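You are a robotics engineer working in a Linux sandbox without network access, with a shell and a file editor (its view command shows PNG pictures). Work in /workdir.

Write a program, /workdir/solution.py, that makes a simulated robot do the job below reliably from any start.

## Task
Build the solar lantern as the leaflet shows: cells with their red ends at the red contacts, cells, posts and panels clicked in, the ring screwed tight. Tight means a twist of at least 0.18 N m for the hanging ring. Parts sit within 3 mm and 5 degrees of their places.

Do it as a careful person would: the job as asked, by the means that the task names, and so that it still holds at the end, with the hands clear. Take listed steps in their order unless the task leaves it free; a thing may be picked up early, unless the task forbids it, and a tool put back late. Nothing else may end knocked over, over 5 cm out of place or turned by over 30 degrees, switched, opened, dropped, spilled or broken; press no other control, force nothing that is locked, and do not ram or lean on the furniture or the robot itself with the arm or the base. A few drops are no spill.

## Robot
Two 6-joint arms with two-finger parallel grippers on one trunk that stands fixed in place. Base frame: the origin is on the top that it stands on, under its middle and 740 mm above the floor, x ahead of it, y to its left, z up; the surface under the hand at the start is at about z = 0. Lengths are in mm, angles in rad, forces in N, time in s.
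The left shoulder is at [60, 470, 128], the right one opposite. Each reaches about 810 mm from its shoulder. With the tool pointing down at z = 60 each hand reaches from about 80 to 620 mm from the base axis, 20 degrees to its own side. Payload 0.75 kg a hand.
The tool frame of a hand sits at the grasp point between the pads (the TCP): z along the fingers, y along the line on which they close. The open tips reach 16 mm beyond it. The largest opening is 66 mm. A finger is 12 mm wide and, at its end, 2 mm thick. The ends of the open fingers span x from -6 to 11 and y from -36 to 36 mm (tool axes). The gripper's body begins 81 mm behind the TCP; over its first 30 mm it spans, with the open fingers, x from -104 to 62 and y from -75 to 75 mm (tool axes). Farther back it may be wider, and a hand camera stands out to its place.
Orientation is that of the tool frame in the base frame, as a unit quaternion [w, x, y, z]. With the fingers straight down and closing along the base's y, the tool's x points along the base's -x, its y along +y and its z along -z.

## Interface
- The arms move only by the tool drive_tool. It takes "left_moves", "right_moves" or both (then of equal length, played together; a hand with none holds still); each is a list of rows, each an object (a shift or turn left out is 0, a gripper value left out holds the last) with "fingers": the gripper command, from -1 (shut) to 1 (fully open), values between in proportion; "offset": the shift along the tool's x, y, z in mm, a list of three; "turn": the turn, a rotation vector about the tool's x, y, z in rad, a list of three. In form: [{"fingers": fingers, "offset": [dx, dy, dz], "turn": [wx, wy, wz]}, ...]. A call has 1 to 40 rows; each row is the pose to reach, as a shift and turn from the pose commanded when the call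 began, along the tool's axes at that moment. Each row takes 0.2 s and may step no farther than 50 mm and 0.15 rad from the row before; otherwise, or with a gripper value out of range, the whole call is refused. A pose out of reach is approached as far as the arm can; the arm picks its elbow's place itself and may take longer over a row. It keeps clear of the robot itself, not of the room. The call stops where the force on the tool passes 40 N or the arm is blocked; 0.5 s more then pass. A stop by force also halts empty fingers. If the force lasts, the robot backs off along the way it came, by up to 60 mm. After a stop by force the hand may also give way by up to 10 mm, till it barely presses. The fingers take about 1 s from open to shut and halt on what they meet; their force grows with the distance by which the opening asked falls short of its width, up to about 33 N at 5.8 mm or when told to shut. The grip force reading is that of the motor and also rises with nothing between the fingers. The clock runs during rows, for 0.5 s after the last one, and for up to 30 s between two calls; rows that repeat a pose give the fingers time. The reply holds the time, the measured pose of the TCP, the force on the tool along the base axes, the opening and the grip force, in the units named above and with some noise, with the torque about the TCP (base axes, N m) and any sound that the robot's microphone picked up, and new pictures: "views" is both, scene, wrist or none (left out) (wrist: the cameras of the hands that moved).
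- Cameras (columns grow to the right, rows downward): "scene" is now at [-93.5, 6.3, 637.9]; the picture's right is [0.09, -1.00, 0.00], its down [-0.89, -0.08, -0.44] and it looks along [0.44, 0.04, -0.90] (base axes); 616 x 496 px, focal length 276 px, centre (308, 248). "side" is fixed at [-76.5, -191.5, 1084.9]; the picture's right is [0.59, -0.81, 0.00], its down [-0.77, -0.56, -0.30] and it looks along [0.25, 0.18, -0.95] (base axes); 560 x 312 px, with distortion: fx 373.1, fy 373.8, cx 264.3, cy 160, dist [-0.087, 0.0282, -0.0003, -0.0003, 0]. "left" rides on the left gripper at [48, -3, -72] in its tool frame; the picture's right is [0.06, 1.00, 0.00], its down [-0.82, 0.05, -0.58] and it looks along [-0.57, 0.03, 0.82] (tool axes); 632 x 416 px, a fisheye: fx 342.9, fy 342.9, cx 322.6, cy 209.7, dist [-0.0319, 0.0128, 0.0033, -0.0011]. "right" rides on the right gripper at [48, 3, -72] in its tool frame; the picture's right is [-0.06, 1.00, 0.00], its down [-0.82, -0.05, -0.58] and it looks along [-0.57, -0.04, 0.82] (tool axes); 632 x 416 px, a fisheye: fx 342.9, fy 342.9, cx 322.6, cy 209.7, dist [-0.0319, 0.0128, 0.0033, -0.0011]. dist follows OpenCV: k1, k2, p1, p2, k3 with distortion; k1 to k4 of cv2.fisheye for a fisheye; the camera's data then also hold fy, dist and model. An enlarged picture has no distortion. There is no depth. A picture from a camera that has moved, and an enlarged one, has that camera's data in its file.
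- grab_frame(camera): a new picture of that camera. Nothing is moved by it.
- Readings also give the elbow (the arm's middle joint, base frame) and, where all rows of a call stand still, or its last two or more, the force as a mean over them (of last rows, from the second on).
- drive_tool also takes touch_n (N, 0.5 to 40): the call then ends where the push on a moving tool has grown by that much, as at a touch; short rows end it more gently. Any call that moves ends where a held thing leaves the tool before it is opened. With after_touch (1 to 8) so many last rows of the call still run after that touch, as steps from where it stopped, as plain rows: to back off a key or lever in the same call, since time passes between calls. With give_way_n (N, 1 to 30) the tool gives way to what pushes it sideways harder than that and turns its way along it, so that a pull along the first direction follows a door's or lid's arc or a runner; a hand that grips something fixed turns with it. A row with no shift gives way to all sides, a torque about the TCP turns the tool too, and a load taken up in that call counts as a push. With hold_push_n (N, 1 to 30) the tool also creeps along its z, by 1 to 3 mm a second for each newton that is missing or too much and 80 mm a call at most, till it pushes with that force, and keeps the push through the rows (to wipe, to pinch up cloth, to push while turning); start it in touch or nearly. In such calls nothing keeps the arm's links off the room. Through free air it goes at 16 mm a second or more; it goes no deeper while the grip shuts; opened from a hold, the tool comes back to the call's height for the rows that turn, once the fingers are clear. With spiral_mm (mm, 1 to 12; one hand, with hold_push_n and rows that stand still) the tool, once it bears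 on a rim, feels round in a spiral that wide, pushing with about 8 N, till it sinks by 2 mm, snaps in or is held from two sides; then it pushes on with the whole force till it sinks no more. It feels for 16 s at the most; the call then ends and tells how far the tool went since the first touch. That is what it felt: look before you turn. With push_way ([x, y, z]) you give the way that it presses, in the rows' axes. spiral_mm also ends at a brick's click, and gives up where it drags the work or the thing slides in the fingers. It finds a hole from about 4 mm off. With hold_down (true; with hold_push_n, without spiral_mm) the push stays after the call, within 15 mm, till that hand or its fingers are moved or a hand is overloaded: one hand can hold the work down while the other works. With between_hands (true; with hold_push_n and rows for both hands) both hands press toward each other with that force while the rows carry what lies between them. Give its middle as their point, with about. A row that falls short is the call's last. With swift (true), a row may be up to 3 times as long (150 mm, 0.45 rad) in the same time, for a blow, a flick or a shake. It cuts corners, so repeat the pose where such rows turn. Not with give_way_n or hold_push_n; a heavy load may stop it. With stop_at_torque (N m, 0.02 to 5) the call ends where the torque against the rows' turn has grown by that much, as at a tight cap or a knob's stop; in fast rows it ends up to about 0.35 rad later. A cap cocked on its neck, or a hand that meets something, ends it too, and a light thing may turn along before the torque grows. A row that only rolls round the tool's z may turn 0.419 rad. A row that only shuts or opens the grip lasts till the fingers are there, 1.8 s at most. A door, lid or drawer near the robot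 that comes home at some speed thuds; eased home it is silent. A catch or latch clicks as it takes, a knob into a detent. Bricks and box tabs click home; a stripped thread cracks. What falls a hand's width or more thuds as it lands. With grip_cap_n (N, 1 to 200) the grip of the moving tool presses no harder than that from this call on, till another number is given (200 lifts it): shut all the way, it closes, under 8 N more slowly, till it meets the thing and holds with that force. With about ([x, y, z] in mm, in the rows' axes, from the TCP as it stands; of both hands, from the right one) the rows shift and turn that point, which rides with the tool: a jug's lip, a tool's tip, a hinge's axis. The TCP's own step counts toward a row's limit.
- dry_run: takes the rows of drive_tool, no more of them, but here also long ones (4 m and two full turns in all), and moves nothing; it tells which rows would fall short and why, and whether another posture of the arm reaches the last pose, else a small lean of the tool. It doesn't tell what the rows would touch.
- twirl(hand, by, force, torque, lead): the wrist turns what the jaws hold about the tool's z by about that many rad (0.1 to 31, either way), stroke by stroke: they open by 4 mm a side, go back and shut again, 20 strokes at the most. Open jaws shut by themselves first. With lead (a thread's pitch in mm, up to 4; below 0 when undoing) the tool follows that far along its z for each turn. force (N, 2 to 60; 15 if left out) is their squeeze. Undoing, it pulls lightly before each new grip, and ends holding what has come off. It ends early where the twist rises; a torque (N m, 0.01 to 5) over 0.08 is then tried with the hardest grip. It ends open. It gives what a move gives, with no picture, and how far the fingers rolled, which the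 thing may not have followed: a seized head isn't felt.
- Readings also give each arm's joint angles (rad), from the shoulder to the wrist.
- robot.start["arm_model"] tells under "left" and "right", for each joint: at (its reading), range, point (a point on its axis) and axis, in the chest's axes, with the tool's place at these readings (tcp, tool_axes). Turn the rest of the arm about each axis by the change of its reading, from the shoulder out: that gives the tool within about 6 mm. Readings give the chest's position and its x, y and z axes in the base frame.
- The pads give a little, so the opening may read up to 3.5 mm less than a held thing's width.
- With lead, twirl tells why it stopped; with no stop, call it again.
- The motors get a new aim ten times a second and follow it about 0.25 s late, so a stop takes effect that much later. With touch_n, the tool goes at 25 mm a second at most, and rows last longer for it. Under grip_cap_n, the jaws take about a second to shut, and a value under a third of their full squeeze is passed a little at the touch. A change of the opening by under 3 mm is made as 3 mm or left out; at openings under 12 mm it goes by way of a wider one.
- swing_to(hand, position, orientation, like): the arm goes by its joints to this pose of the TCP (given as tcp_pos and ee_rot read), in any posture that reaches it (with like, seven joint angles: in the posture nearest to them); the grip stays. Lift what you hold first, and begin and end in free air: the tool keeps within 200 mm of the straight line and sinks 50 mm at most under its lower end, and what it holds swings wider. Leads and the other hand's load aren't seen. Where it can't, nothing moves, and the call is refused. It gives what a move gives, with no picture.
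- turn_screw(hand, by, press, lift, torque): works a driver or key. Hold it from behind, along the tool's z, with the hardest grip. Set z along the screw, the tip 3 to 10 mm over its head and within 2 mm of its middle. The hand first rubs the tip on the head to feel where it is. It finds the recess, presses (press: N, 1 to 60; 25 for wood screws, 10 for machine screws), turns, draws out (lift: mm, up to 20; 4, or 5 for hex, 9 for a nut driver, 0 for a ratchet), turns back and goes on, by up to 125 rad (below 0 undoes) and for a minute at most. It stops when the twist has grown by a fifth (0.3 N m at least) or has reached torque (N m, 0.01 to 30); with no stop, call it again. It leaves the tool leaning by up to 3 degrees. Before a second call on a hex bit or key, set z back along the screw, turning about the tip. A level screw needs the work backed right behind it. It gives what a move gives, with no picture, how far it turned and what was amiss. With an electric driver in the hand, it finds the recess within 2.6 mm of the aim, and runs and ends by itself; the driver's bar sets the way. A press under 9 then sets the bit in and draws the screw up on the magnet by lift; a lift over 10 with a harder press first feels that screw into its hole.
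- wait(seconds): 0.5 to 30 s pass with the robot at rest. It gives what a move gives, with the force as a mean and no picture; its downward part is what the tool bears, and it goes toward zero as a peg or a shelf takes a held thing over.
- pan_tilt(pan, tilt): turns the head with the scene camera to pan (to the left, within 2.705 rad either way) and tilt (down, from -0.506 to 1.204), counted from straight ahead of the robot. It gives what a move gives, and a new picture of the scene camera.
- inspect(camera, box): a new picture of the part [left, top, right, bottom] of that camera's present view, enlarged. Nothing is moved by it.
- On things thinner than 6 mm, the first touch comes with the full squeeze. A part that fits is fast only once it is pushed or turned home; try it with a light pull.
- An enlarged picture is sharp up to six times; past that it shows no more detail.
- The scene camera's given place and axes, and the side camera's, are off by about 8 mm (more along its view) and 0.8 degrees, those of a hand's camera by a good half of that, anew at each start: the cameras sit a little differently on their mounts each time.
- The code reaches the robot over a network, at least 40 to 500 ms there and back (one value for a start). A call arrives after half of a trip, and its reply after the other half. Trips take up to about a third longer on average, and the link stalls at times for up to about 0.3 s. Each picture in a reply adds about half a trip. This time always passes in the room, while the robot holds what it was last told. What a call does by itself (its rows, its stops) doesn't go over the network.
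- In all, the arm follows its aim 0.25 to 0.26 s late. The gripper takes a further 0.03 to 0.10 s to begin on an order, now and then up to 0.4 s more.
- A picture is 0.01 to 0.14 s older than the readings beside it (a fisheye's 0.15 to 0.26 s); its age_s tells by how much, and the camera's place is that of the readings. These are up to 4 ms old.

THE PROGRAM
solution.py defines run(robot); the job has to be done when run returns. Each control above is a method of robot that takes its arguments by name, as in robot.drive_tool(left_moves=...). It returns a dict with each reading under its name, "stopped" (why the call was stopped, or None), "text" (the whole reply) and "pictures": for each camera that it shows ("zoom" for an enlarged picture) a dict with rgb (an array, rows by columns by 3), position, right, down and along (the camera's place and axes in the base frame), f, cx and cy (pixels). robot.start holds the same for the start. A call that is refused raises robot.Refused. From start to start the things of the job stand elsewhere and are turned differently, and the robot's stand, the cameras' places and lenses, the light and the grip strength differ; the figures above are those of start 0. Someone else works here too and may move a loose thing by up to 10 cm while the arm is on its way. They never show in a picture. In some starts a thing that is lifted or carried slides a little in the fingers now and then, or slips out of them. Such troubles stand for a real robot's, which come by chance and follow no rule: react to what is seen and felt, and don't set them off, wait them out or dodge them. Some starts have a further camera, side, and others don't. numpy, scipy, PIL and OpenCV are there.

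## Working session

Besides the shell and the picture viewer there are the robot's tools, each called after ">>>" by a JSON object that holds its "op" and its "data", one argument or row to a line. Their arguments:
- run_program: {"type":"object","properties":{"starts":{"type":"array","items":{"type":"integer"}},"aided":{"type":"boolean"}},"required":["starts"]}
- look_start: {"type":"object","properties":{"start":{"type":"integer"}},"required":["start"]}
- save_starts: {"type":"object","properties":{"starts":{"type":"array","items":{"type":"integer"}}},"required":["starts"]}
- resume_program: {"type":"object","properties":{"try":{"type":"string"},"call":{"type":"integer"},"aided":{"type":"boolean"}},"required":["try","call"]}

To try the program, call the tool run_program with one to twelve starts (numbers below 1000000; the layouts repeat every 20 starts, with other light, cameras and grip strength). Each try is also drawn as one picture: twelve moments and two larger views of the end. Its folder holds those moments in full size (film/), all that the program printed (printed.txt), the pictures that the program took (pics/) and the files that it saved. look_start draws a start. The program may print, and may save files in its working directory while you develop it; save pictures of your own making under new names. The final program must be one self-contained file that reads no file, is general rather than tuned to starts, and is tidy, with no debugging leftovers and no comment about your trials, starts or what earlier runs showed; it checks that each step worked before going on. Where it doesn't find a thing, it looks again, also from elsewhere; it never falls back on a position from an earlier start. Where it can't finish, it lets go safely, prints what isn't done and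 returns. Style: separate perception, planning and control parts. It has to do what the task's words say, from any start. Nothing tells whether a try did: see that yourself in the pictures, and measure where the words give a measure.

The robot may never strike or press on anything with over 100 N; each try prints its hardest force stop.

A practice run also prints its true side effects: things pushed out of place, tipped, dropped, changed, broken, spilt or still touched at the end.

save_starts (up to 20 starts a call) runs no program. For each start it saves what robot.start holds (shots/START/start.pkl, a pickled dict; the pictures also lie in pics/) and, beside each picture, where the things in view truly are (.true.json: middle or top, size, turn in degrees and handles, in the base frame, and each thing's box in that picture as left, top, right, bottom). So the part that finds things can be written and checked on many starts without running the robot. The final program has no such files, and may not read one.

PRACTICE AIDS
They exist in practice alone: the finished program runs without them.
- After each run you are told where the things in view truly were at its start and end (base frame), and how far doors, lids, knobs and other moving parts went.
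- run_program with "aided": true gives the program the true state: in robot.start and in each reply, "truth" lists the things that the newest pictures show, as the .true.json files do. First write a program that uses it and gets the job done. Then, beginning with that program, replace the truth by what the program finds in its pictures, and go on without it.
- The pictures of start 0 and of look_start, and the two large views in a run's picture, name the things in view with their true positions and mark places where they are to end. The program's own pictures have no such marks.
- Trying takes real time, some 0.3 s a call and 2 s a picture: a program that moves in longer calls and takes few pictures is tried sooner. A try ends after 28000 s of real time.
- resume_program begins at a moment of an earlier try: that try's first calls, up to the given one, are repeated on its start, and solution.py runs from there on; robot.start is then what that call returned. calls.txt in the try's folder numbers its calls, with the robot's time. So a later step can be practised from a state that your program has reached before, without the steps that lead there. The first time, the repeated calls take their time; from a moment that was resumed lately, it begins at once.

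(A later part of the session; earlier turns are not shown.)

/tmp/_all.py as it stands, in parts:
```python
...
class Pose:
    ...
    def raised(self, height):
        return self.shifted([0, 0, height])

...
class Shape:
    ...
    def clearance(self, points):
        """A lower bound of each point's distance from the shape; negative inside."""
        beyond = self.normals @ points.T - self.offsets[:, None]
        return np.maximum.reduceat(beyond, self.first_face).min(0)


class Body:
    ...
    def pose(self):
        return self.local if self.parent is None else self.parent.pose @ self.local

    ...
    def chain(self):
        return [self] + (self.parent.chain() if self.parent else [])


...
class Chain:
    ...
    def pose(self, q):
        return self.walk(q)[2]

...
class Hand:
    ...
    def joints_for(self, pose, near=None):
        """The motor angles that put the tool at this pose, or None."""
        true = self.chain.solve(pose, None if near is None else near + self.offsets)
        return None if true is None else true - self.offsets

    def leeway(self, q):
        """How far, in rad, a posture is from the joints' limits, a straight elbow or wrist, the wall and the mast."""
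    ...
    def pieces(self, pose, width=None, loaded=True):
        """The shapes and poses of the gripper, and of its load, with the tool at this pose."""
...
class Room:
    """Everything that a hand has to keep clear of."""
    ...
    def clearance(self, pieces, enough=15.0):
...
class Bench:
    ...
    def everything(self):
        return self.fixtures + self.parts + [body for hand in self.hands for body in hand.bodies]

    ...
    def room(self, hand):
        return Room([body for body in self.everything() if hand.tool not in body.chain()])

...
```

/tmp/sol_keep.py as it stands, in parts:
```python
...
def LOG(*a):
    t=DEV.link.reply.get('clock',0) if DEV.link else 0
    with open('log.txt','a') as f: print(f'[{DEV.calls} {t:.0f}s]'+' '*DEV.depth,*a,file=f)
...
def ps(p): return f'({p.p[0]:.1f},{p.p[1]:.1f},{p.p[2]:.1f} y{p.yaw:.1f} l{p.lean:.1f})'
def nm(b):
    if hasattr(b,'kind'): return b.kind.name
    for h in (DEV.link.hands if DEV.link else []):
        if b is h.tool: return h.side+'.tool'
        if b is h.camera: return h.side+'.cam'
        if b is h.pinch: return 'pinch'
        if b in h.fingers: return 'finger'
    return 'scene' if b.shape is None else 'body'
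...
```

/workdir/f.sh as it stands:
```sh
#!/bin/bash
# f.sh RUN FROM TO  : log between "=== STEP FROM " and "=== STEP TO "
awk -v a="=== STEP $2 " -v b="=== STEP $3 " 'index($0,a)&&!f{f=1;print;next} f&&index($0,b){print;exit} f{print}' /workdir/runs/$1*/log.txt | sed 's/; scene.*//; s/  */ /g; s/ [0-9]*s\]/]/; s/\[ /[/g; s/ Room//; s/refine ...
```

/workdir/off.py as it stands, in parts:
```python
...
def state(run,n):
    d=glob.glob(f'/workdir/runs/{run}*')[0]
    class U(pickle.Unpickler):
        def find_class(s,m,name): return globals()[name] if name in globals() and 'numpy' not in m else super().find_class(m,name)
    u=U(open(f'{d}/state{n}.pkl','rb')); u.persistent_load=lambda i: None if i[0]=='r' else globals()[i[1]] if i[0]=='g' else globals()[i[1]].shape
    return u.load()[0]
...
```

View /workdir/v/a.png

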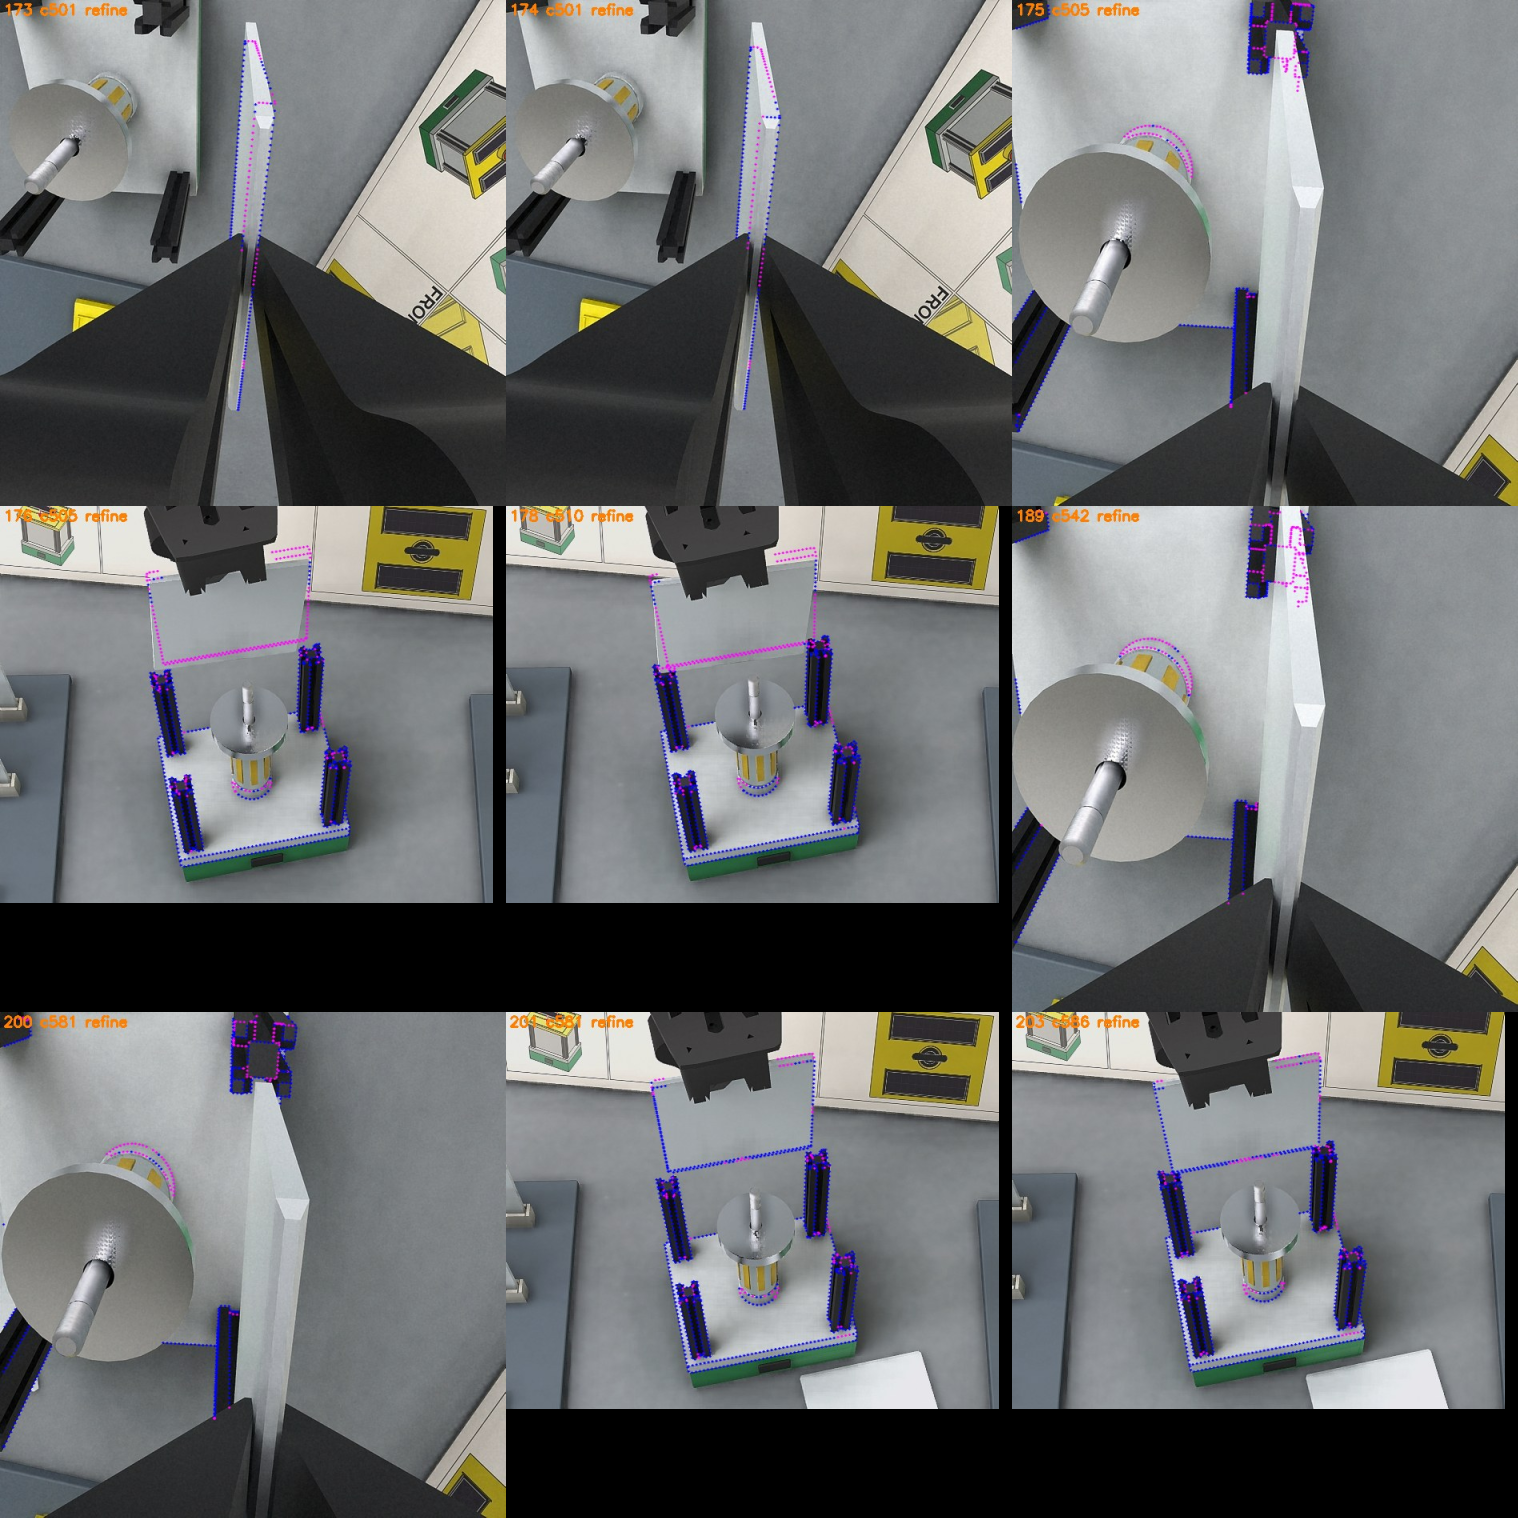

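```bash
cd /workdir; W=200 ./f.sh 049_start106 1 2 'confirm' | tail -22; cat > /tmp/t.py <<'E'
exec(open('/workdir/off.py').read()); LOG=lambda *a:None
job=state('049_start106','2r1'); b=job.bench; h=b.hands[0]
print(ps(h.tool.pose),h.width,h.q,h.leeway(h.q)); room=b.room(h)
for body in b.everything():
    if h.tool not in body.chain():
        c=[Room([body]).clearance([p]) for p in h.pieces(h.tool.pose)]
        if min(c)<14: print(nm(body),np.round(c,1))
for up in range(0,200,20):
    p=h.tool.pose.raised(up); print(up,round(room.clearance(h.pieces(p)),1),round(h.leeway(h.joints_for(p,h.q)),3))
E
python3 /tmp/t.py
```

```text
[184] < dip (188.1,4.4,39.7 y100.9 l153.3) -7 miss [-0.15 0.06 -3.36]  F[-2.3 12.2 1.7] w16.7 load(-0.1,-21.1,25.2 y-0.0 l0.5)
[184] < enter True 
[184] > lower left (0.0,-21.0,14.6 y0.0 l0.0)
[185] < slide (188.1,4.4,22.7 y100.9 l153.3) miss [0.07 -0.53 8.03][0.07 0.13 0.16] F[0.9 0.4 9.9] w16.7 load(0.5,-21.1,19.7 y0.2 l0.1)
[186] < relax F[0.5 -1.9 -2.7] w16.7 load(0.5,-21.0,19.2 y0.2 l0.1)
[189] R [79, 80] base 0.74/1090, cell 0.96/51 ; base 0.2 0.0 -0.1 |0.1 0.2 0.0
[189] < lower True 
[189] < insert (0.0,-21.0,14.6 y0.0 l0.0) 
[189] > fasten left (0.0,-21.0,14.6 y0.0 l0.0)
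[189] > press_home left 34
[190] < press int64 13.32 F[-2.5 10.5 7.8] w16.7 load(0.1,-21.3,18.2 y0.1 l0.1)
[191] < press int64 16.09 F[-2.9 10.2 12.1] w16.7 load(0.1,-21.2,15.9 y0.1 l0.2)
[192] < press int64 22.34 F[-2.3 1. 22.2] w16.7 load(0.3,-21.1,15.7 y0.1 l0.2)
[193] CALL drive_tool None ['heard: snap']
[193] < press int64 29.23 F[-4. 16.2 24. ] w16.7 load(0.5,-21.1,15.7 y0.1 l0.1)
[194] < relax F[2.5 -7. -0.3] w16.7 load(0.5,-21.1,15.5 y0.2 l0.1)
[194] > let_go left base (0.0,-21.0,14.6 y0.0 l0.0)
[196] < slide (191.4,-13.8,63.0 y101.3 l153.5) miss [0.94 0.72 1.01][0.02 0.21 -0.26] F[-4.8 18.1 -1. ] w20.7
[197] > secure cell
[197] clicks 2
[197] TRUE base (201.0,29.0,0.0 y-81.0 l0.0) lantern cell [-0. -19.] z6.0 y1 t3; lantern cell [-1. 22.] z5.0 y0 t6
[197] === STEP 2 call 197 real 543 setbacks 0
(192.5,-13.6,63.6 y100.9 l153.7) 42.8 [ 1.34  1.03  0.5  -0.12  2.09 -0.06] 0.03238114458811853
base [15.  13.5 15.  15. ]
0 13.5 0.032
20 14.5 -0.006
40 15.0 -1.0
60 14.4 -1.0
80 15.0 -1.0
100 12.0 -1.0
120 15.0 -1.0
140 15.0 -1.0
160 15.0 -1.0
180 15.0 -1.0
```

```bash
cd /workdir; for s in 102 103 107; do W=200 ./f.sh 049_start$s 2 3 'confirm\|withdraw' | sed -n 5,22p | grep -i "track\|found\|not "; done;  W=180 ./f.sh 049_start97 13 14 'confirm\|withdraw\|> ' | head -60
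```

```text
[201] track deck [84, 85] 0.16/88 0.27/133 | 0.42/250 0.15/72 | 0.35/217 0.37/181 | 0.15/84 0.08/41 WIDE => -15.3 -6.0 0.8 |0.4 0.0 -0.7
[201] ! locate the deck is not where it was seen
[201] ! grasp the deck is not where it was seen
[201] ! take the deck is not where it was seen
[201] ! fetch the deck is not where it was seen
[201] ! install the deck is not where it was seen
[203] track base [86] 0.77/618 | 0.77/621 | 0.77/613 => -0.8 0.6 0.1 |0.1 0.0 -0.0
[207] found 1 of 1 [87, 88, 89, 90] deck(108.5,-242.8,8.0 y-90.2 l0.1)
[177] track deck [77, 78] 0.06/32 0.04/19 | 0.31/176 0.03/13 | 0.41/222 0.36/175 | 0.05/30 0.04/18 WIDE => 12.3 -14.1 -0.0 |-0.0 -0.1 1.3
[177] ! locate the deck is not where it was seen
[177] ! grasp the deck is not where it was seen
[177] ! take the deck is not where it was seen
[177] ! fetch the deck is not where it was seen
[177] ! install the deck is not where it was seen
[179] track base [79] 0.80/597 | 0.81/599 | 0.80/597 => -0.3 0.0 0.0 |0.0 -0.2 -0.1
[183] found 1 of 1 [80, 81, 82, 83] deck(85.3,-237.3,7.7 y-89.1 l0.2)
[200] track deck [81, 82] 0.24/144 0.26/104 | 0.37/192 0.03/13 | 0.37/208 0.36/136 | 0.27/146 0.26/103 WIDE => 16.5 4.5 -0.1 |0.6 -0.4 0.3
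[200] ! locate the deck is not where it was seen
[200] ! grasp the deck is not where it was seen
[200] ! take the deck is not where it was seen
[200] ! fetch the deck is not where it was seen
[200] ! install the deck is not where it was seen
[203] track base [83] 0.90/657 | 0.90/657 | 0.90/659 => -0.8 0.6 0.2 |0.1 -0.1 0.1
[207] found 1 of 1 [84, 85, 86, 87] deck(105.7,-237.5,7.6 y-90.0 l0.1)
[674] === STEP 13 call 674 real 1283 setbacks 0
[675] < travel (340.0,423.1,240.0 y170.5 l180.0) miss [-0.75 0.07 -0.76][-0.21 0.32 -0.19] F[6.6 -2.1 2.5] w27.7
[676] < travel (226.5,-220.4,83.1 y-119.9 l168.0) miss [-0.64 1.12 -0.2 ][-0.05 0.07 0.1 ] F[1.6 0.9 3.3] w65.9
[680] ! locate the roof is not where it was seen
[680] ! grasp the roof is not where it was seen
[680] ! take the roof is not where it was seen
[680] ! fetch the roof is not where it was seen
[680] ! install the roof is not where it was seen
[680] === STEP 13r1 call 680
[681] < travel (340.0,-422.9,240.0 y-170.5 l180.0) miss [0.49 -0.75 -0.01][0.15 -0.08 -0.41] F[0.5 1. -4.5] w65.9
[686] found 1 of 1 [223, 224, 225, 226] roof(171.2,-191.2,7.6 y-90.3 l0.9)
[686] === STEP 13 call 686 real 1322 setbacks 1
[691] < locate 0.36 
[692] < travel (170.8,-201.4,82.9 y-90.0 l168.2) miss [0.17 -0.69 0.63][0.02 -0.1 -0.48] F[-1. 1.1 3. ] w65.9
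[696] < locate 0.86 
[698] < slide (170.4,-196.0,58.9 y-90.0 l168.0) miss [-0.25 0.28 0.76][0.08 -0.15 0.02] F[1.6 0.1 3.3] w38.0
[699] < slide (170.4,-191.8,39.3 y-90.0 l168.0) miss [-0.14 -0.25 -0.56][0.04 -0.1 0.14] F[0.5 1.5 3.5] w38.0
[701] < slide (169.4,-191.1,63.9 y-89.8 l167.7) miss [0.13 -1.21 -1.33][-0.21 0.08 -0.18] F[1.3 -0.5 -5.3] w24.1
[704] < fetch right 
[705] < travel (204.3,25.0,201.5 y-95.1 l167.9) miss [0.26 0.07 -1.23][-0.29 0.22 0.1 ] F[-3.2 -12. -6.5] w24.1 load(0.1,0.4,168.8 y0.1 l0.4)
[711] R [235, 236] deck 0.79/105, base 0.98/260, post 0.86/169, post 0.00/0, post 0.00/0, post 0.92/121, roof 0.67/258 ; base -0.2 2.0 0.0 |0.4 -0.2 0.1
[712] < slide (205.8,23.4,202.9 y-94.8 l166.6) miss [0.7 0.36 0.04][0.12 0.06 -0.11] F[3.2 13.9 2.3] w24.1 load(0.5,0.8,171.0 y-0.1 l1.3)
[713] < dip (206.3,24.8,191.9 y-94.9 l167.8) 7 miss [0.39 -0.3 7.61]  F[-2.9 -5.7 -1.5] w24.1 load(0.4,0.7,167.6 y0.1 l0.9)
[716] R [237, 238] deck 0.79/106, base 0.98/261, post 0.83/163, post 0.00/0, post 0.00/0, post 0.86/113, roof 0.50/116 ; base -0.1 -3.4 -0.4 |0.4 -0.2 0.0
[717] < slide (202.5,23.8,202.4 y-94.8 l166.6) miss [0.71 -0.01 0.31][-0.21 -0.24 0.11] F[5. 11.7 2.1] w24.1 load(1.0,1.0,171.3 y0.1 l1.1)
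[718] < dip (202.9,25.2,191.5 y-94.9 l167.8) 7 miss [-0.07 -0.34 7.15]  F[-1.6 -6.1 -1.1] w24.1 load(0.5,0.3,167.1 y-0.1 l0.6)
[721] R [239, 240] deck 0.77/101, base 0.97/257, post 0.83/159, post 0.00/0, post 0.00/0, post 0.86/112, roof 0.54/123 ; base 0.1 -0.1 -0.1 |0.3 -0.1 0.0
[722] < dip (202.9,25.1,191.8 y-94.9 l167.8) 3.50 miss [0.33 -0.39 2.6 ]  F[-3.1 -8.2 -2.7] w24.1 load(0.5,0.6,162.6 y0.0 l0.3)
[723] < dip (202.9,25.1,191.8 y-94.9 l167.8) -4.50 miss [-0.22 -0.34 -5.25]  F[-3.6 -11.7 -3.5] w24.1 load(0.5,0.0,154.7 y-0.1 l1.0)
[723] < enter True 
[724] < slide (202.9,25.1,179.8 y-94.9 l167.8) miss [0.04 0.71 6.79][0.79 -0.13 -0.07] F[2.3 12.1 5.2] w24.1 load(-1.1,0.2,154.8 y-0.1 l0.8)
[724] ! lower the roof sticks
[724] ! insert the roof sticks
[724] ! install the roof sticks
[724] === STEP 13r2 call 724
[725] < slide (203.0,25.8,196.6 y-94.9 l167.0) miss [0.05 0.05 2.6 ][0.06 -0.02 0.1 ] F[-2.3 -9.2 -4.4] w24.1 load(-1.1,0.4,167.4 y0.0 l0.9)
[726] < travel (340.0,-422.9,240.0 y-170.5 l180.0) miss [-0.9 0.56 -1.41][0.14 0.02 -0.11] F[6.9 1.2 2.4] w24.1
[727] === STEP 13 call 727 real 1382 setbacks 2
[728] < travel (204.2,24.5,201.8 y-95.0 l167.8) miss [-0.34 0.21 -1.3 ][-0.09 0.31 0.01] F[-3. -11.2 -4.2] w24.1 load(-0.0,-0.2,168.7 y0.0 l0.3)
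[734] R [244, 245] deck 0.79/105, base 0.98/261, post 0.89/173, post 0.00/0, post 0.00/0, post 0.91/122, roof 0.67/260 ; base -0.1 2.3 0.1 |0.4 -0.2 0.1
[735] < slide (206.1,23.2,202.9 y-94.9 l166.6) miss [1.12 0.34 0.03][0.08 -0.17 0.01] F[3.1 13.5 2.4] w24.1 load(0.5,1.3,171.0 y0.0 l1.4)
[736] < dip (206.5,24.6,191.9 y-95.0 l167.8) 7 miss [-0.45 0.29 7.28]  F[-1.7 -7.4 -3.4] w24.1 load(-0.1,-0.2,167.3 y0.1 l0.9)
[739] R [246, 247] deck 0.78/104, base 0.98/261, post 0.83/161, post 0.00/0, post 0.00/0, post 0.81/104, roof 0.50/116 ; base -0.2 -3.7 -0.4 |0.4 -0.2 0.0
[740] < slide (202.4,23.7,202.4 y-94.9 l166.6) miss [-0.63 0.85 0.03][0.06 -0.09 0.12] F[4.6 12.8 2.6] w24.1 load(0.1,-0.5,171.0 y0.1 l1.3)
[741] < dip (202.9,25.1,191.5 y-94.9 l167.8) 7 miss [-0.21 -0.38 7.3 ]  F[-2. -6.5 -2.2] w24.1 load(0.5,0.1,167.3 y-0.2 l0.9)
[744] R [248, 249] deck 0.78/101, base 0.97/256, post 0.84/161, post 0.00/0, post 0.00/0, post 0.85/107, roof 0.51/118 ; base 0.0 0.2 -0.1 |0.3 -0.2 0.0
[745] < dip (203.1,25.0,191.8 y-94.9 l167.8) 3.50 miss [-0.23 -0.5 5.04]  F[-1.9 -5. -1. ] w24.1 load(0.6,0.1,165.0 y0.0 l0.7)
[746] < dip (203.1,25.0,191.8 y-94.9 l167.8) -4.50 miss [-0.73 -0.2 -3.82]  F[-2.2 -6.7 -2.1] w24.1 load(0.4,-0.5,156.2 y0.1 l0.7)
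[747] < dip (203.1,25.0,191.8 y-94.9 l167.8) -7 miss [-0.12 0.1 -5.23]  F[-2.4 -11.6 -2.7] w24.1 load(0.0,0.1,154.8 y0.1 l0.8)
[747] < enter True 
[748] < slide (203.1,25.0,179.8 y-94.9 l167.8) miss [2.03 0.1 0.38][0.08 -0.16 -0.05] F[3. 12.5 0.6] w24.1 load(-0.2,2.3,148.4 y-0.1 l0.2)
[749] < slide (203.1,25.0,160.0 y-94.9 l167.8) miss [2.05 -0.17 0.67][-0.08 -0.11 -0.2 ] F[2.6 1.3 3.5] w24.1 load(0.1,2.2,128.9 y-0.2 l0.1)
[755] R [252, 253] deck 0.78/106, base 0.96/312, post 0.83/95, post 0.00/0, post 0.00/0, post 0.93/58, roof 0.83/203 ; base 1.0 2.6 0.8 |0.1 -0.3 -0.0
[756] < slide (206.5,25.3,147.3 y-95.2 l168.4) miss [-0.17 0.21 3.04][0.27 -0.11 0.04] F[-1.2 -0.2 5.1] w24.1 load(-0.3,-0.1,118.2 y0.0 l0.3)
[757] < relax F[0.2 -0.2 -2.5] w24.1 load(-0.1,-0.1,118.3 y0.0 l0.2)
[760] R [254, 255] deck 0.77/105, base 0.98/334, post 0.76/82, post 0.00/0, post 0.00/0, post 0.90/49, roof 0.87/210 ; base 0.1 -0.1 0.7 |0.1 -0.3 -0.0
[760] < lower True 
[760] < insert (0.0,-0.0,118.2 y0.0 l0.0) 
[762] < slide (205.9,17.1,190.0 y-95.1 l168.1) miss [-0.55 0.32 0.55][0.2 -0.15 0.11] F[-0.1 0.9 -4.4] w28.1
[763] clicks 6
```

```bash
cd /workdir && wc -l src/*.py && cat src/h_job.py
```

```text
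   223 src/a_geom.py
   241 src/b_kit.py
   383 src/c_track.py
   270 src/d_find.py
   470 src/e_kin.py
   228 src/f_arm.py
   330 src/g_bench.py
   446 src/h_job.py
  2591 total


# ---------------------------------------------------------------- the job

PATIENCE = 10           # setbacks in a row before the job is given up
TIGHT = 0.28            # N m more than it takes to run the ring down
PITCH = 1.0             # mm a turn
FIRMEST = 33.0          # N, short of the force at which the arm stops itself
PROBES = [np.zeros(3)] * 2 + [rot_z(a) @ [r, 0, 0] for r in (0.8, 1.5) for a in (0, 180, 90, -90)]


@contextlib.contextmanager
def noting(hand, goal):
    """Keep in mind a pose that a hand fails to get to."""
    try:
        yield
    except Setback:
        hand.failures.append(goal)
        raise


class Builder:
    """Takes the leaflet's steps in turn, and picks up the thread after a setback."""

    def __init__(self, bench):
        self.bench = bench
        self.done = self.setbacks = self.probes = 0
        self.unheard = 0    # clicks that are still owed after all pressing
        self.twists = []

    def build(self):
        while self.done < len(STEPS) and self.setbacks < PATIENCE:
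            try:
                if self.setbacks:
                    self.recover()
                if not self.bench.ready:
                    self.bench.prepare(self.setbacks)
                self.install(*STEPS[self.done])
                self.done, self.setbacks, self.probes = self.done + 1, 0, 0
            except Setback as setback:
                print(f"Step {self.done + 1}: {setback}.")
                self.setbacks += 1

    def finish(self):
        """Set down whatever is still held, and clear the hands."""
        for hand in self.bench.hands:
            for action in (self.put_away, self.withdraw, self.bench.park):
                with contextlib.suppress(Setback):
                    action(hand)

    def recover(self):
        bench = self.bench
        for hand in bench.hands:
            part = hand.load
            if part and part.kind in PANES:
                if self.setbacks % 2:
                    self.square_up(hand)
            elif part and (part is bench.base or self.setbacks % 3 == 0):
                self.put_away(hand)
            if not hand.load:
                self.withdraw(hand)
                bench.park(hand)
            elif self.setbacks > 1 or part.kind in PANES:
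                with contextlib.suppress(Setback):
                    self.draw_out(hand)
                    bench.park(hand)
        if bench.ready:
            bench.find_lantern()
            if not any(hand.load for hand in bench.hands):
                bench.survey()
                bench.check_seat(*STEPS[self.done])

    def withdraw(self, hand):
        """Back an empty hand away from whatever it is close to."""
        arm = self.bench.arms[hand]
        if not hand.load and self.bench.room(hand).clearance(hand.pieces(hand.tool.pose)) < 12:
            arm.jaws(hand.width + 6)
            with contextlib.suppress(Setback):
                arm.slide(backed(hand.tool.pose, 30))

    def put_away(self, hand):
        """Set a held part down on the bare work top."""
        bench, part = self.bench, hand.load
        if part is bench.base:
            self.set_down(hand, flat(*part.pose.p[:2], BASE.rest, part.pose.yaw))
        elif part:
            self.carry(hand, self.resting_place(hand))

    def resting_place(self, hand):
        self.draw_out(hand)
        place = plan_rest(hand, self.bench.room(hand), self.bench.spots(hand.load))
        if not place:
            raise Setback(f"there is no room to set the {hand.load.kind.name} down")
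        return place

    def square_up(self, hand):
        """Stand a held pane on the work top and ease the grip, so that it settles upright between the fingers."""
        arm, pane = self.bench.arms[hand], hand.load
        hand.pinch.local = PINCH
        place = self.resting_place(hand)
        arm.travel(self.bench.room(hand), place.raised(30) @ hand.grip)
        arm.slide(place.raised(3) @ hand.grip, 5.0, free=False)
        arm.jaws(pane.kind.width + 5)
        arm.settle(place @ hand.grip, FINGERTIP)
        arm.jaws(0)
        pane.place(flat(*pane.pose.p[:2], 0, pane.pose.yaw))
        arm.slide(hand.tool.pose.raised(15))

    def install(self, kind, seat):
        bench = self.bench
        part = bench.seated(kind, seat)
        if not part:
            hand = next((hand for hand in bench.hands if hand.load), None) or self.fetch(kind, seat)
            part = hand.load
            self.fasten(hand, self.insert(hand, seat))
        elif kind is RING and not self.tight():
            self.fasten(self.regrip(part), part.local)
        self.secure(part)

    def stand_lantern(self):
        """Set the lantern where both hands reach it with ease."""
        bench, base = self.bench, self.bench.base
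        stand = plan_stand(base, bench.surroundings(base) + bench.trays)
        if gap(stand, base.pose)[0] < 12 or bench.lantern([ROOF]):
            return
        hand = bench.nearest_hand(base.pose.p)
        room = Room([body for body in bench.fixtures + bench.parts if body is not base])
        grasp = plan_grasp(hand, room, base, ways_to_take(hand, room, base, BASE.grips), stand, 0)
        if grasp:
            self.grasp(base, grasp)
            arm = bench.arms[hand]
            arm.slide(hand.tool.pose.raised(9), free=False)
            arm.slide(stand.raised(9) @ hand.grip, 6.0, free=False)
            self.set_down(hand, stand)
            views = [bench.look(hand, corners_of([base])), bench.scene.view(corners_of([base]))]
            bench.fit_lantern([(view, bench.lantern()) for view in views], 6.0, {})

    def fetch(self, kind, seat):
        """Take up a part, in a grip that serves to fit it. Returns the hand."""
        bench = self.bench
        self.stand_lantern()
        if not bench.loose(kind):
            bench.search(kind)
        part = min(bench.loose(kind), key=lambda part: abs(part.pose.p[1]))
        if bench.lost.pop(kind, None) is not None and kind not in PANES:
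            bench.examine(part)
        for _ in range(3):
            situation = bench.hands, Room(bench.surroundings(part)), part, bench.base.pose @ seat
            grasp = plan_fitting(*situation)
            if grasp:
                self.take(part, grasp)
                return grasp.hand
            detour = plan_detour(*situation, bench.spots(part)) or plan_turn(*situation, bench.spots(part))
            if not detour:
                break
            self.take(part, detour)
            self.carry(detour.hand, detour.put)
        bench.forget_failures()
        bench.lose(part)
        if self.setbacks and kind not in PANES and not bench.on_lantern(part):
            self.drag(part)
        raise Setback(f"there is no way to take the {kind.name} to its seat")

    def regrip(self, part):
        """Take hold of a part where it sits. Returns the hand."""
        bench = self.bench
        grasp = plan_fitting(bench.hands, Room(bench.surroundings(part)), part, part.pose)
        if not grasp:
            raise Setback(f"there is no way to take hold of the {part.kind.name}")
        self.grasp(part, grasp)
        return grasp.hand

    def grasp(self, part, grasp):
        bench, hand, kind = self.bench, grasp.hand, part.kind
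        arm = bench.arms[hand]
        bench.make_way(hand)
        part.local = part.local @ grasp.take
        for _ in range(3):
            with noting(hand, part.pose @ grasp.grip):
                arm.travel(bench.room(hand), backed(part.pose @ grasp.grip, 45))
            arm.jaws(widest(hand, Room(bench.lantern()), kind.width + 12))
            if bench.locate(hand, part) < 10:
                break
        goal = part.pose @ grasp.grip
        with noting(hand, goal):
            if ease(hand, Room(bench.surroundings(part)), taking(kind, goal), 2.0) < 0:
                raise Setback(f"the {kind.name} can't be taken as planned")
            arm.jaws(kind.width + 12)
            arm.slide(backed(goal, 20))
            arm.settle(goal, FINGERTIP)
        grip = grasp.grip.nudged(goal.twist_to(hand.tool.pose) * [1, 0, 1, 0, 1, 0])
        if not max(kind.width - 5, 0.5) < arm.jaws(0) < kind.width + 2:
            bench.snags.append(Body(snag_shape(), hand.tool.pose))
            raise Setback(f"the grip missed the {kind.name}")
        hand.hold(part, grip)
        bench.forget_failures()

    def take(self, part, grasp):
        self.grasp(part, grasp)
        for pose in way_out(grasp.hand, part):
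            self.bench.arms[grasp.hand].slide(pose)
        self.draw_out(grasp.hand)
        if part.kind not in PANES:
            self.bench.check_grip(grasp.hand)

    def draw_out(self, hand):
        """Lift a held part straight up till it is clear of everything, as far as the arm reaches."""
        lifts = [hand.tool.pose.raised(rise) for rise in range(headroom(self.bench.room(hand), hand.load), 0, -5)]
        highest = next(filter(hand.reaches, lifts), None)
        if highest:
            self.bench.arms[hand].slide(highest, free=False)

    def carry(self, hand, place):
        self.bench.arms[hand].travel(self.bench.room(hand), place.raised(10) @ hand.grip)
        self.set_down(hand, place)

    def set_down(self, hand, place):
        arm = self.bench.arms[hand]
        arm.slide(place.raised(3) @ hand.grip, free=False)
        arm.slide(place.raised(-3) @ hand.grip, free=False)
        arm.relax()
        self.let_go(hand, None, Pose([*hand.load.pose.p[:2], place.p[2]], place.R))

    def let_go(self, hand, parent, local):
        arm, part = self.bench.arms[hand], hand.load
        arm.jaws(part.kind.width + (12 if parent is None else SLACK if part.kind.width > 10 else 8))
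        hand.load, part.parent, part.local = None, parent, local
        arm.slide(backed(hand.tool.pose, next((way for way in (40, 30) if hand.reaches(backed(hand.tool.pose, way))), 20)))
        arm.jaws(part.kind.width + 25)

    def insert(self, hand, seat):
        """Bring the held part down into its seat. Returns the seat, turned as the part lies in it."""
        bench, kind = self.bench, hand.load.kind
        self.draw_out(hand)
        place = plan_approach(hand, bench.room(hand), bench.base.pose @ seat)
        if not place:
            raise Setback(f"the {kind.name} can't be fitted as it is held")
        seat = bench.base.pose.inv() @ place
        bench.arms[hand].travel(bench.room(hand), self.over(hand, seat, kind.entry + kind.hover))
        if not any(self.enter(hand, seat) for _ in range(3)):
            raise Setback(f"the {kind.name} doesn't enter")
        if not any(self.lower(hand, seat) for _ in range(3)):
            raise Setback(f"the {kind.name} doesn't go home")
        return seat

    def over(self, hand, seat, height):
        """The tool's pose that holds its part so high over a seat."""
        return (self.bench.base.pose @ seat).raised(height) @ hand.grip

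    def height(self, hand, seat):
        """How high the held part is over a seat."""
        return hand.load.pose.p[2] - (self.bench.base.pose @ seat).p[2]

    def size_up(self, hand, seat):
        """From over its seat, see how the part lies in the fingers and where the lantern stands."""
        bench, kind = self.bench, hand.load.kind
        if kind in PANES:
            # Beside the lantern, the pane's lower end shows against the bare work top.
            arm, room, outward = bench.arms[hand], bench.room(hand), bench.base.pose.R @ seat.p * [1, 1, 0]
            beside = [hand.tool.pose.shifted(way) for way in (32 * unit(outward), -2 * outward - 40 * unit(outward))]
            route = next(filter(None, (plan_route(hand, room, pose) for pose in beside)), None)
            if route:
                arm.go(route)
            bench.check_pane(hand)
            arm.travel(room, self.over(hand, seat, kind.entry + kind.hover))
        else:
            bench.check_grip(hand)
        bench.sight(hand, 3.0, grip_too=kind not in PANES)

    def enter(self, hand, seat):
        """Aim the held part just over where it meets the lantern, and dip it. Returns whether it went in."""
        bench, kind = self.bench, hand.load.kind
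        arm, probe = bench.arms[hand], PROBES[self.probes % len(PROBES)]

        def aim():
            return self.over(hand, seat, kind.entry).shifted(probe), hand.grip.inv().p

        def entered():
            return kind is PANEL or kind.entry - self.height(hand, seat) > (2.8 if kind in (CELL, POST, RING) else 3.9)

        self.size_up(hand, seat)
        for _ in range(3):
            arm.hover(*aim(), 11)
            arm.dip(*aim(), 7)
            if bench.sight(hand, 1.0) < 2.5:
                break
        arm.dip(*aim(), 3.5)
        self.probes += 1
        for depth in (4.5, 7):
            arm.dip(*aim(), -depth)
            if entered():
                return True
        if kind in ON_THE_ROD:
            arm.stir(hand.grip.inv().p, 2.2)
            if entered():
                return True
        arm.slide(hand.tool.pose.raised(kind.entry + kind.hover - self.height(hand, seat)), free=False)
        return False

    def lower(self, hand, seat):
        """Take a part that has entered down to its seat. Returns whether it got there."""
        arm, kind = self.bench.arms[hand], hand.load.kind
        # A pane is let go just short of its seat, since pushing it there would lever the posts.
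        last = 4 if kind in PANES else -3
        stages = [kind.entry - depth for depth in (12, 35, 70) if 20 < kind.entry - depth < self.height(hand, seat)]
        for height in stages + [10] * (kind.entry > 15):
            arm.slide(self.over(hand, seat, height), free=False)
            if self.height(hand, seat) > height + 6:
                raise Setback(f"the {kind.name} sticks")
        if kind in (DECK, ROOF):
            self.bench.check_grip(hand)
            self.bench.sight(hand, 1.5)
        arm.slide(self.over(hand, seat, last), free=False)
        # Pictures come without sounds, so nothing may be about to click while they are taken.
        arm.relax()
        self.bench.sight(hand, 1.5)
        return self.height(hand, seat) < kind.proud

    def fasten(self, hand, seat):
        """Click or screw the held part in, as it needs, and let go of it."""
        bench, part = self.bench, hand.load
        try:
            if part.kind is RING:
                self.screw(hand)
            elif part.kind in (CELL, POST) and bench.link.clicks <= self.clicks_due():
                self.press_home(hand, hand.grip.inv().p, part.kind.click)
        finally:
            if hand.load:
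                pose = bench.base.pose.inv() @ part.pose
                self.let_go(hand, bench.base, flat(0, 0, pose.p[2], pose.yaw) if part.kind is RING else seat)

    def clicks_due(self):
        return sum(part.kind.click > 0 for part in self.bench.lantern()) - self.unheard

    def press_home(self, hand, point, hardest):
        """Press ever harder till a click is heard."""
        arm, link = self.bench.arms[hand], self.bench.link
        start, snaps, drift = hand.tool.pose(point), link.snaps, np.zeros(2)
        for force in np.arange(6, hardest + 1, 4):
            felt = arm.press(force, point, -1.5 * drift)
            drift = (hand.tool.pose(point) - start)[:2]
            if link.snaps > snaps or felt > FIRMEST or np.linalg.norm(drift) > 4:
                break
        arm.relax()

    def secure(self, latest):
        """If a click is owed, press on the fits till it is heard; the part that was put in last comes first."""
        bench, link = self.bench, self.bench.link
        fits = [part for part in bench.lantern() if part is latest and part.kind.click or part.kind is POST]
        for part in sorted(fits, key=lambda part: np.linalg.norm(part.centre - latest.centre)) * 2:
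            if link.clicks < self.clicks_due():
                self.push(part)
        if link.clicks < self.clicks_due() and latest.kind.click and self.setbacks < 4:
            latest.attach(None)
            raise Setback(f"the {latest.kind.name} doesn't click")
        self.unheard += self.clicks_due() - link.clicks

    def push(self, part):
        """Press on a part, or on what covers it, with the shut fingertips."""
        bench = self.bench
        hand = self.touch(summit(bench.lantern(), part.centre))
        if hand:
            if bench.link.clicks < self.clicks_due():
                self.press_home(hand, FINGERTIP, part.kind.click)
            bench.arms[hand].slide(hand.tool.pose.raised(25))

    def drag(self, part):
        """Draw a part that lies in a tight corner into the open, with the shut fingertips on it or in its hollow."""
        bench = self.bench
        middle = part.pose(HOOP) if part.kind is RING else part.centre
        point = summit([part], middle)
        if point is None:
            point = np.r_[middle[:2], corners_of([part])[:, 2].min() + 3]
        for way in ways_to_drag(part, bench.surroundings(part) + bench.trays)[:4]:
            hand = self.touch(point, way)
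            if hand:
                bench.arms[hand].drag(way)
                bench.arms[hand].slide(hand.tool.pose.raised(25))
                return

    def touch(self, point, way=np.zeros(3)):
        """Set the shut fingertips of a hand on a point, with room to go some way from there. Returns the hand, or None."""
        bench = self.bench
        for hand in sorted(bench.hands, key=lambda hand: np.linalg.norm(hand.tool.pose.p - point)):
            arm = bench.arms[hand]
            bench.make_way(hand)
            arm.jaws(0)
            pose = plan_push(hand, bench.room(hand), point, way)
            if pose:
                arm.travel(bench.room(hand), pose.raised(20))
                arm.settle(pose.raised(5), FINGERTIP)
                arm.slide(pose.raised(-2), free=False)
                return hand
        return None

    def rise(self):
        """By how much the ring's twist has grown over what it takes to run it down."""
        return self.twists[-1] - np.median(self.twists) if self.twists else 0.0

    def tight(self):
        return self.rise() > TIGHT

    def screw(self, hand):
        """Run the ring down, half a turn to a stroke, and tighten it while pressing the lantern to the work top."""
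        arm, start = self.bench.arms[hand], hand.load.pose.p[2]
        turned = bearing = pressed = 0.0
        while not self.tight():
            if turned > 9 * 2 * np.pi or bearing > 2.4:
                raise Setback("the ring doesn't get tight")
            if arm.roll_left() < 0.1:
                self.wind_back(hand, start - PITCH * turned / (2 * np.pi))
                pressed = 0.0
            force, step = (12 + 4 * min(self.setbacks, 3), 0.3) if self.rise() > 0.08 else (4, 0.8)
            if force > pressed:
                arm.press(force, hand.grip.inv().p)
                pressed = force
            step = min(step, arm.roll_left())
            self.twists.append(arm.roll(step, pause=5))
            turned, bearing = turned + step, (bearing + step) * (self.rise() > 0.12)
        arm.relax()
        self.bench.find_lantern()

    def wind_back(self, hand, height):
        """Open, turn back by half a turn, and take the ring again, upright over the lantern's axis."""
        bench, arm, ring = self.bench, self.bench.arms[hand], hand.load
        arm.relax()
        arm.jaws(50)
        arm.roll(-np.pi)
        bench.follow_lantern()
        place = flat(*bench.base.pose.p[:2], height, ring.pose.yaw)
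        hand.hold(ring, RING.grips[0])
        arm.settle(place @ hand.grip, FINGERTIP)
        arm.jaws(0)


def run(robot):
    builder = Builder(Bench(robot))
    builder.build()
    builder.finish()
    undone = [kind.name for kind, _ in STEPS[builder.done:]]
    if undone:
        print("Not done: " + ", ".join(undone) + ".")
    if builder.unheard > 0:
        print(f"{builder.unheard} of the click fits did not take.")
    if not undone and builder.unheard <= 0:
        print("The lantern is built.")
```

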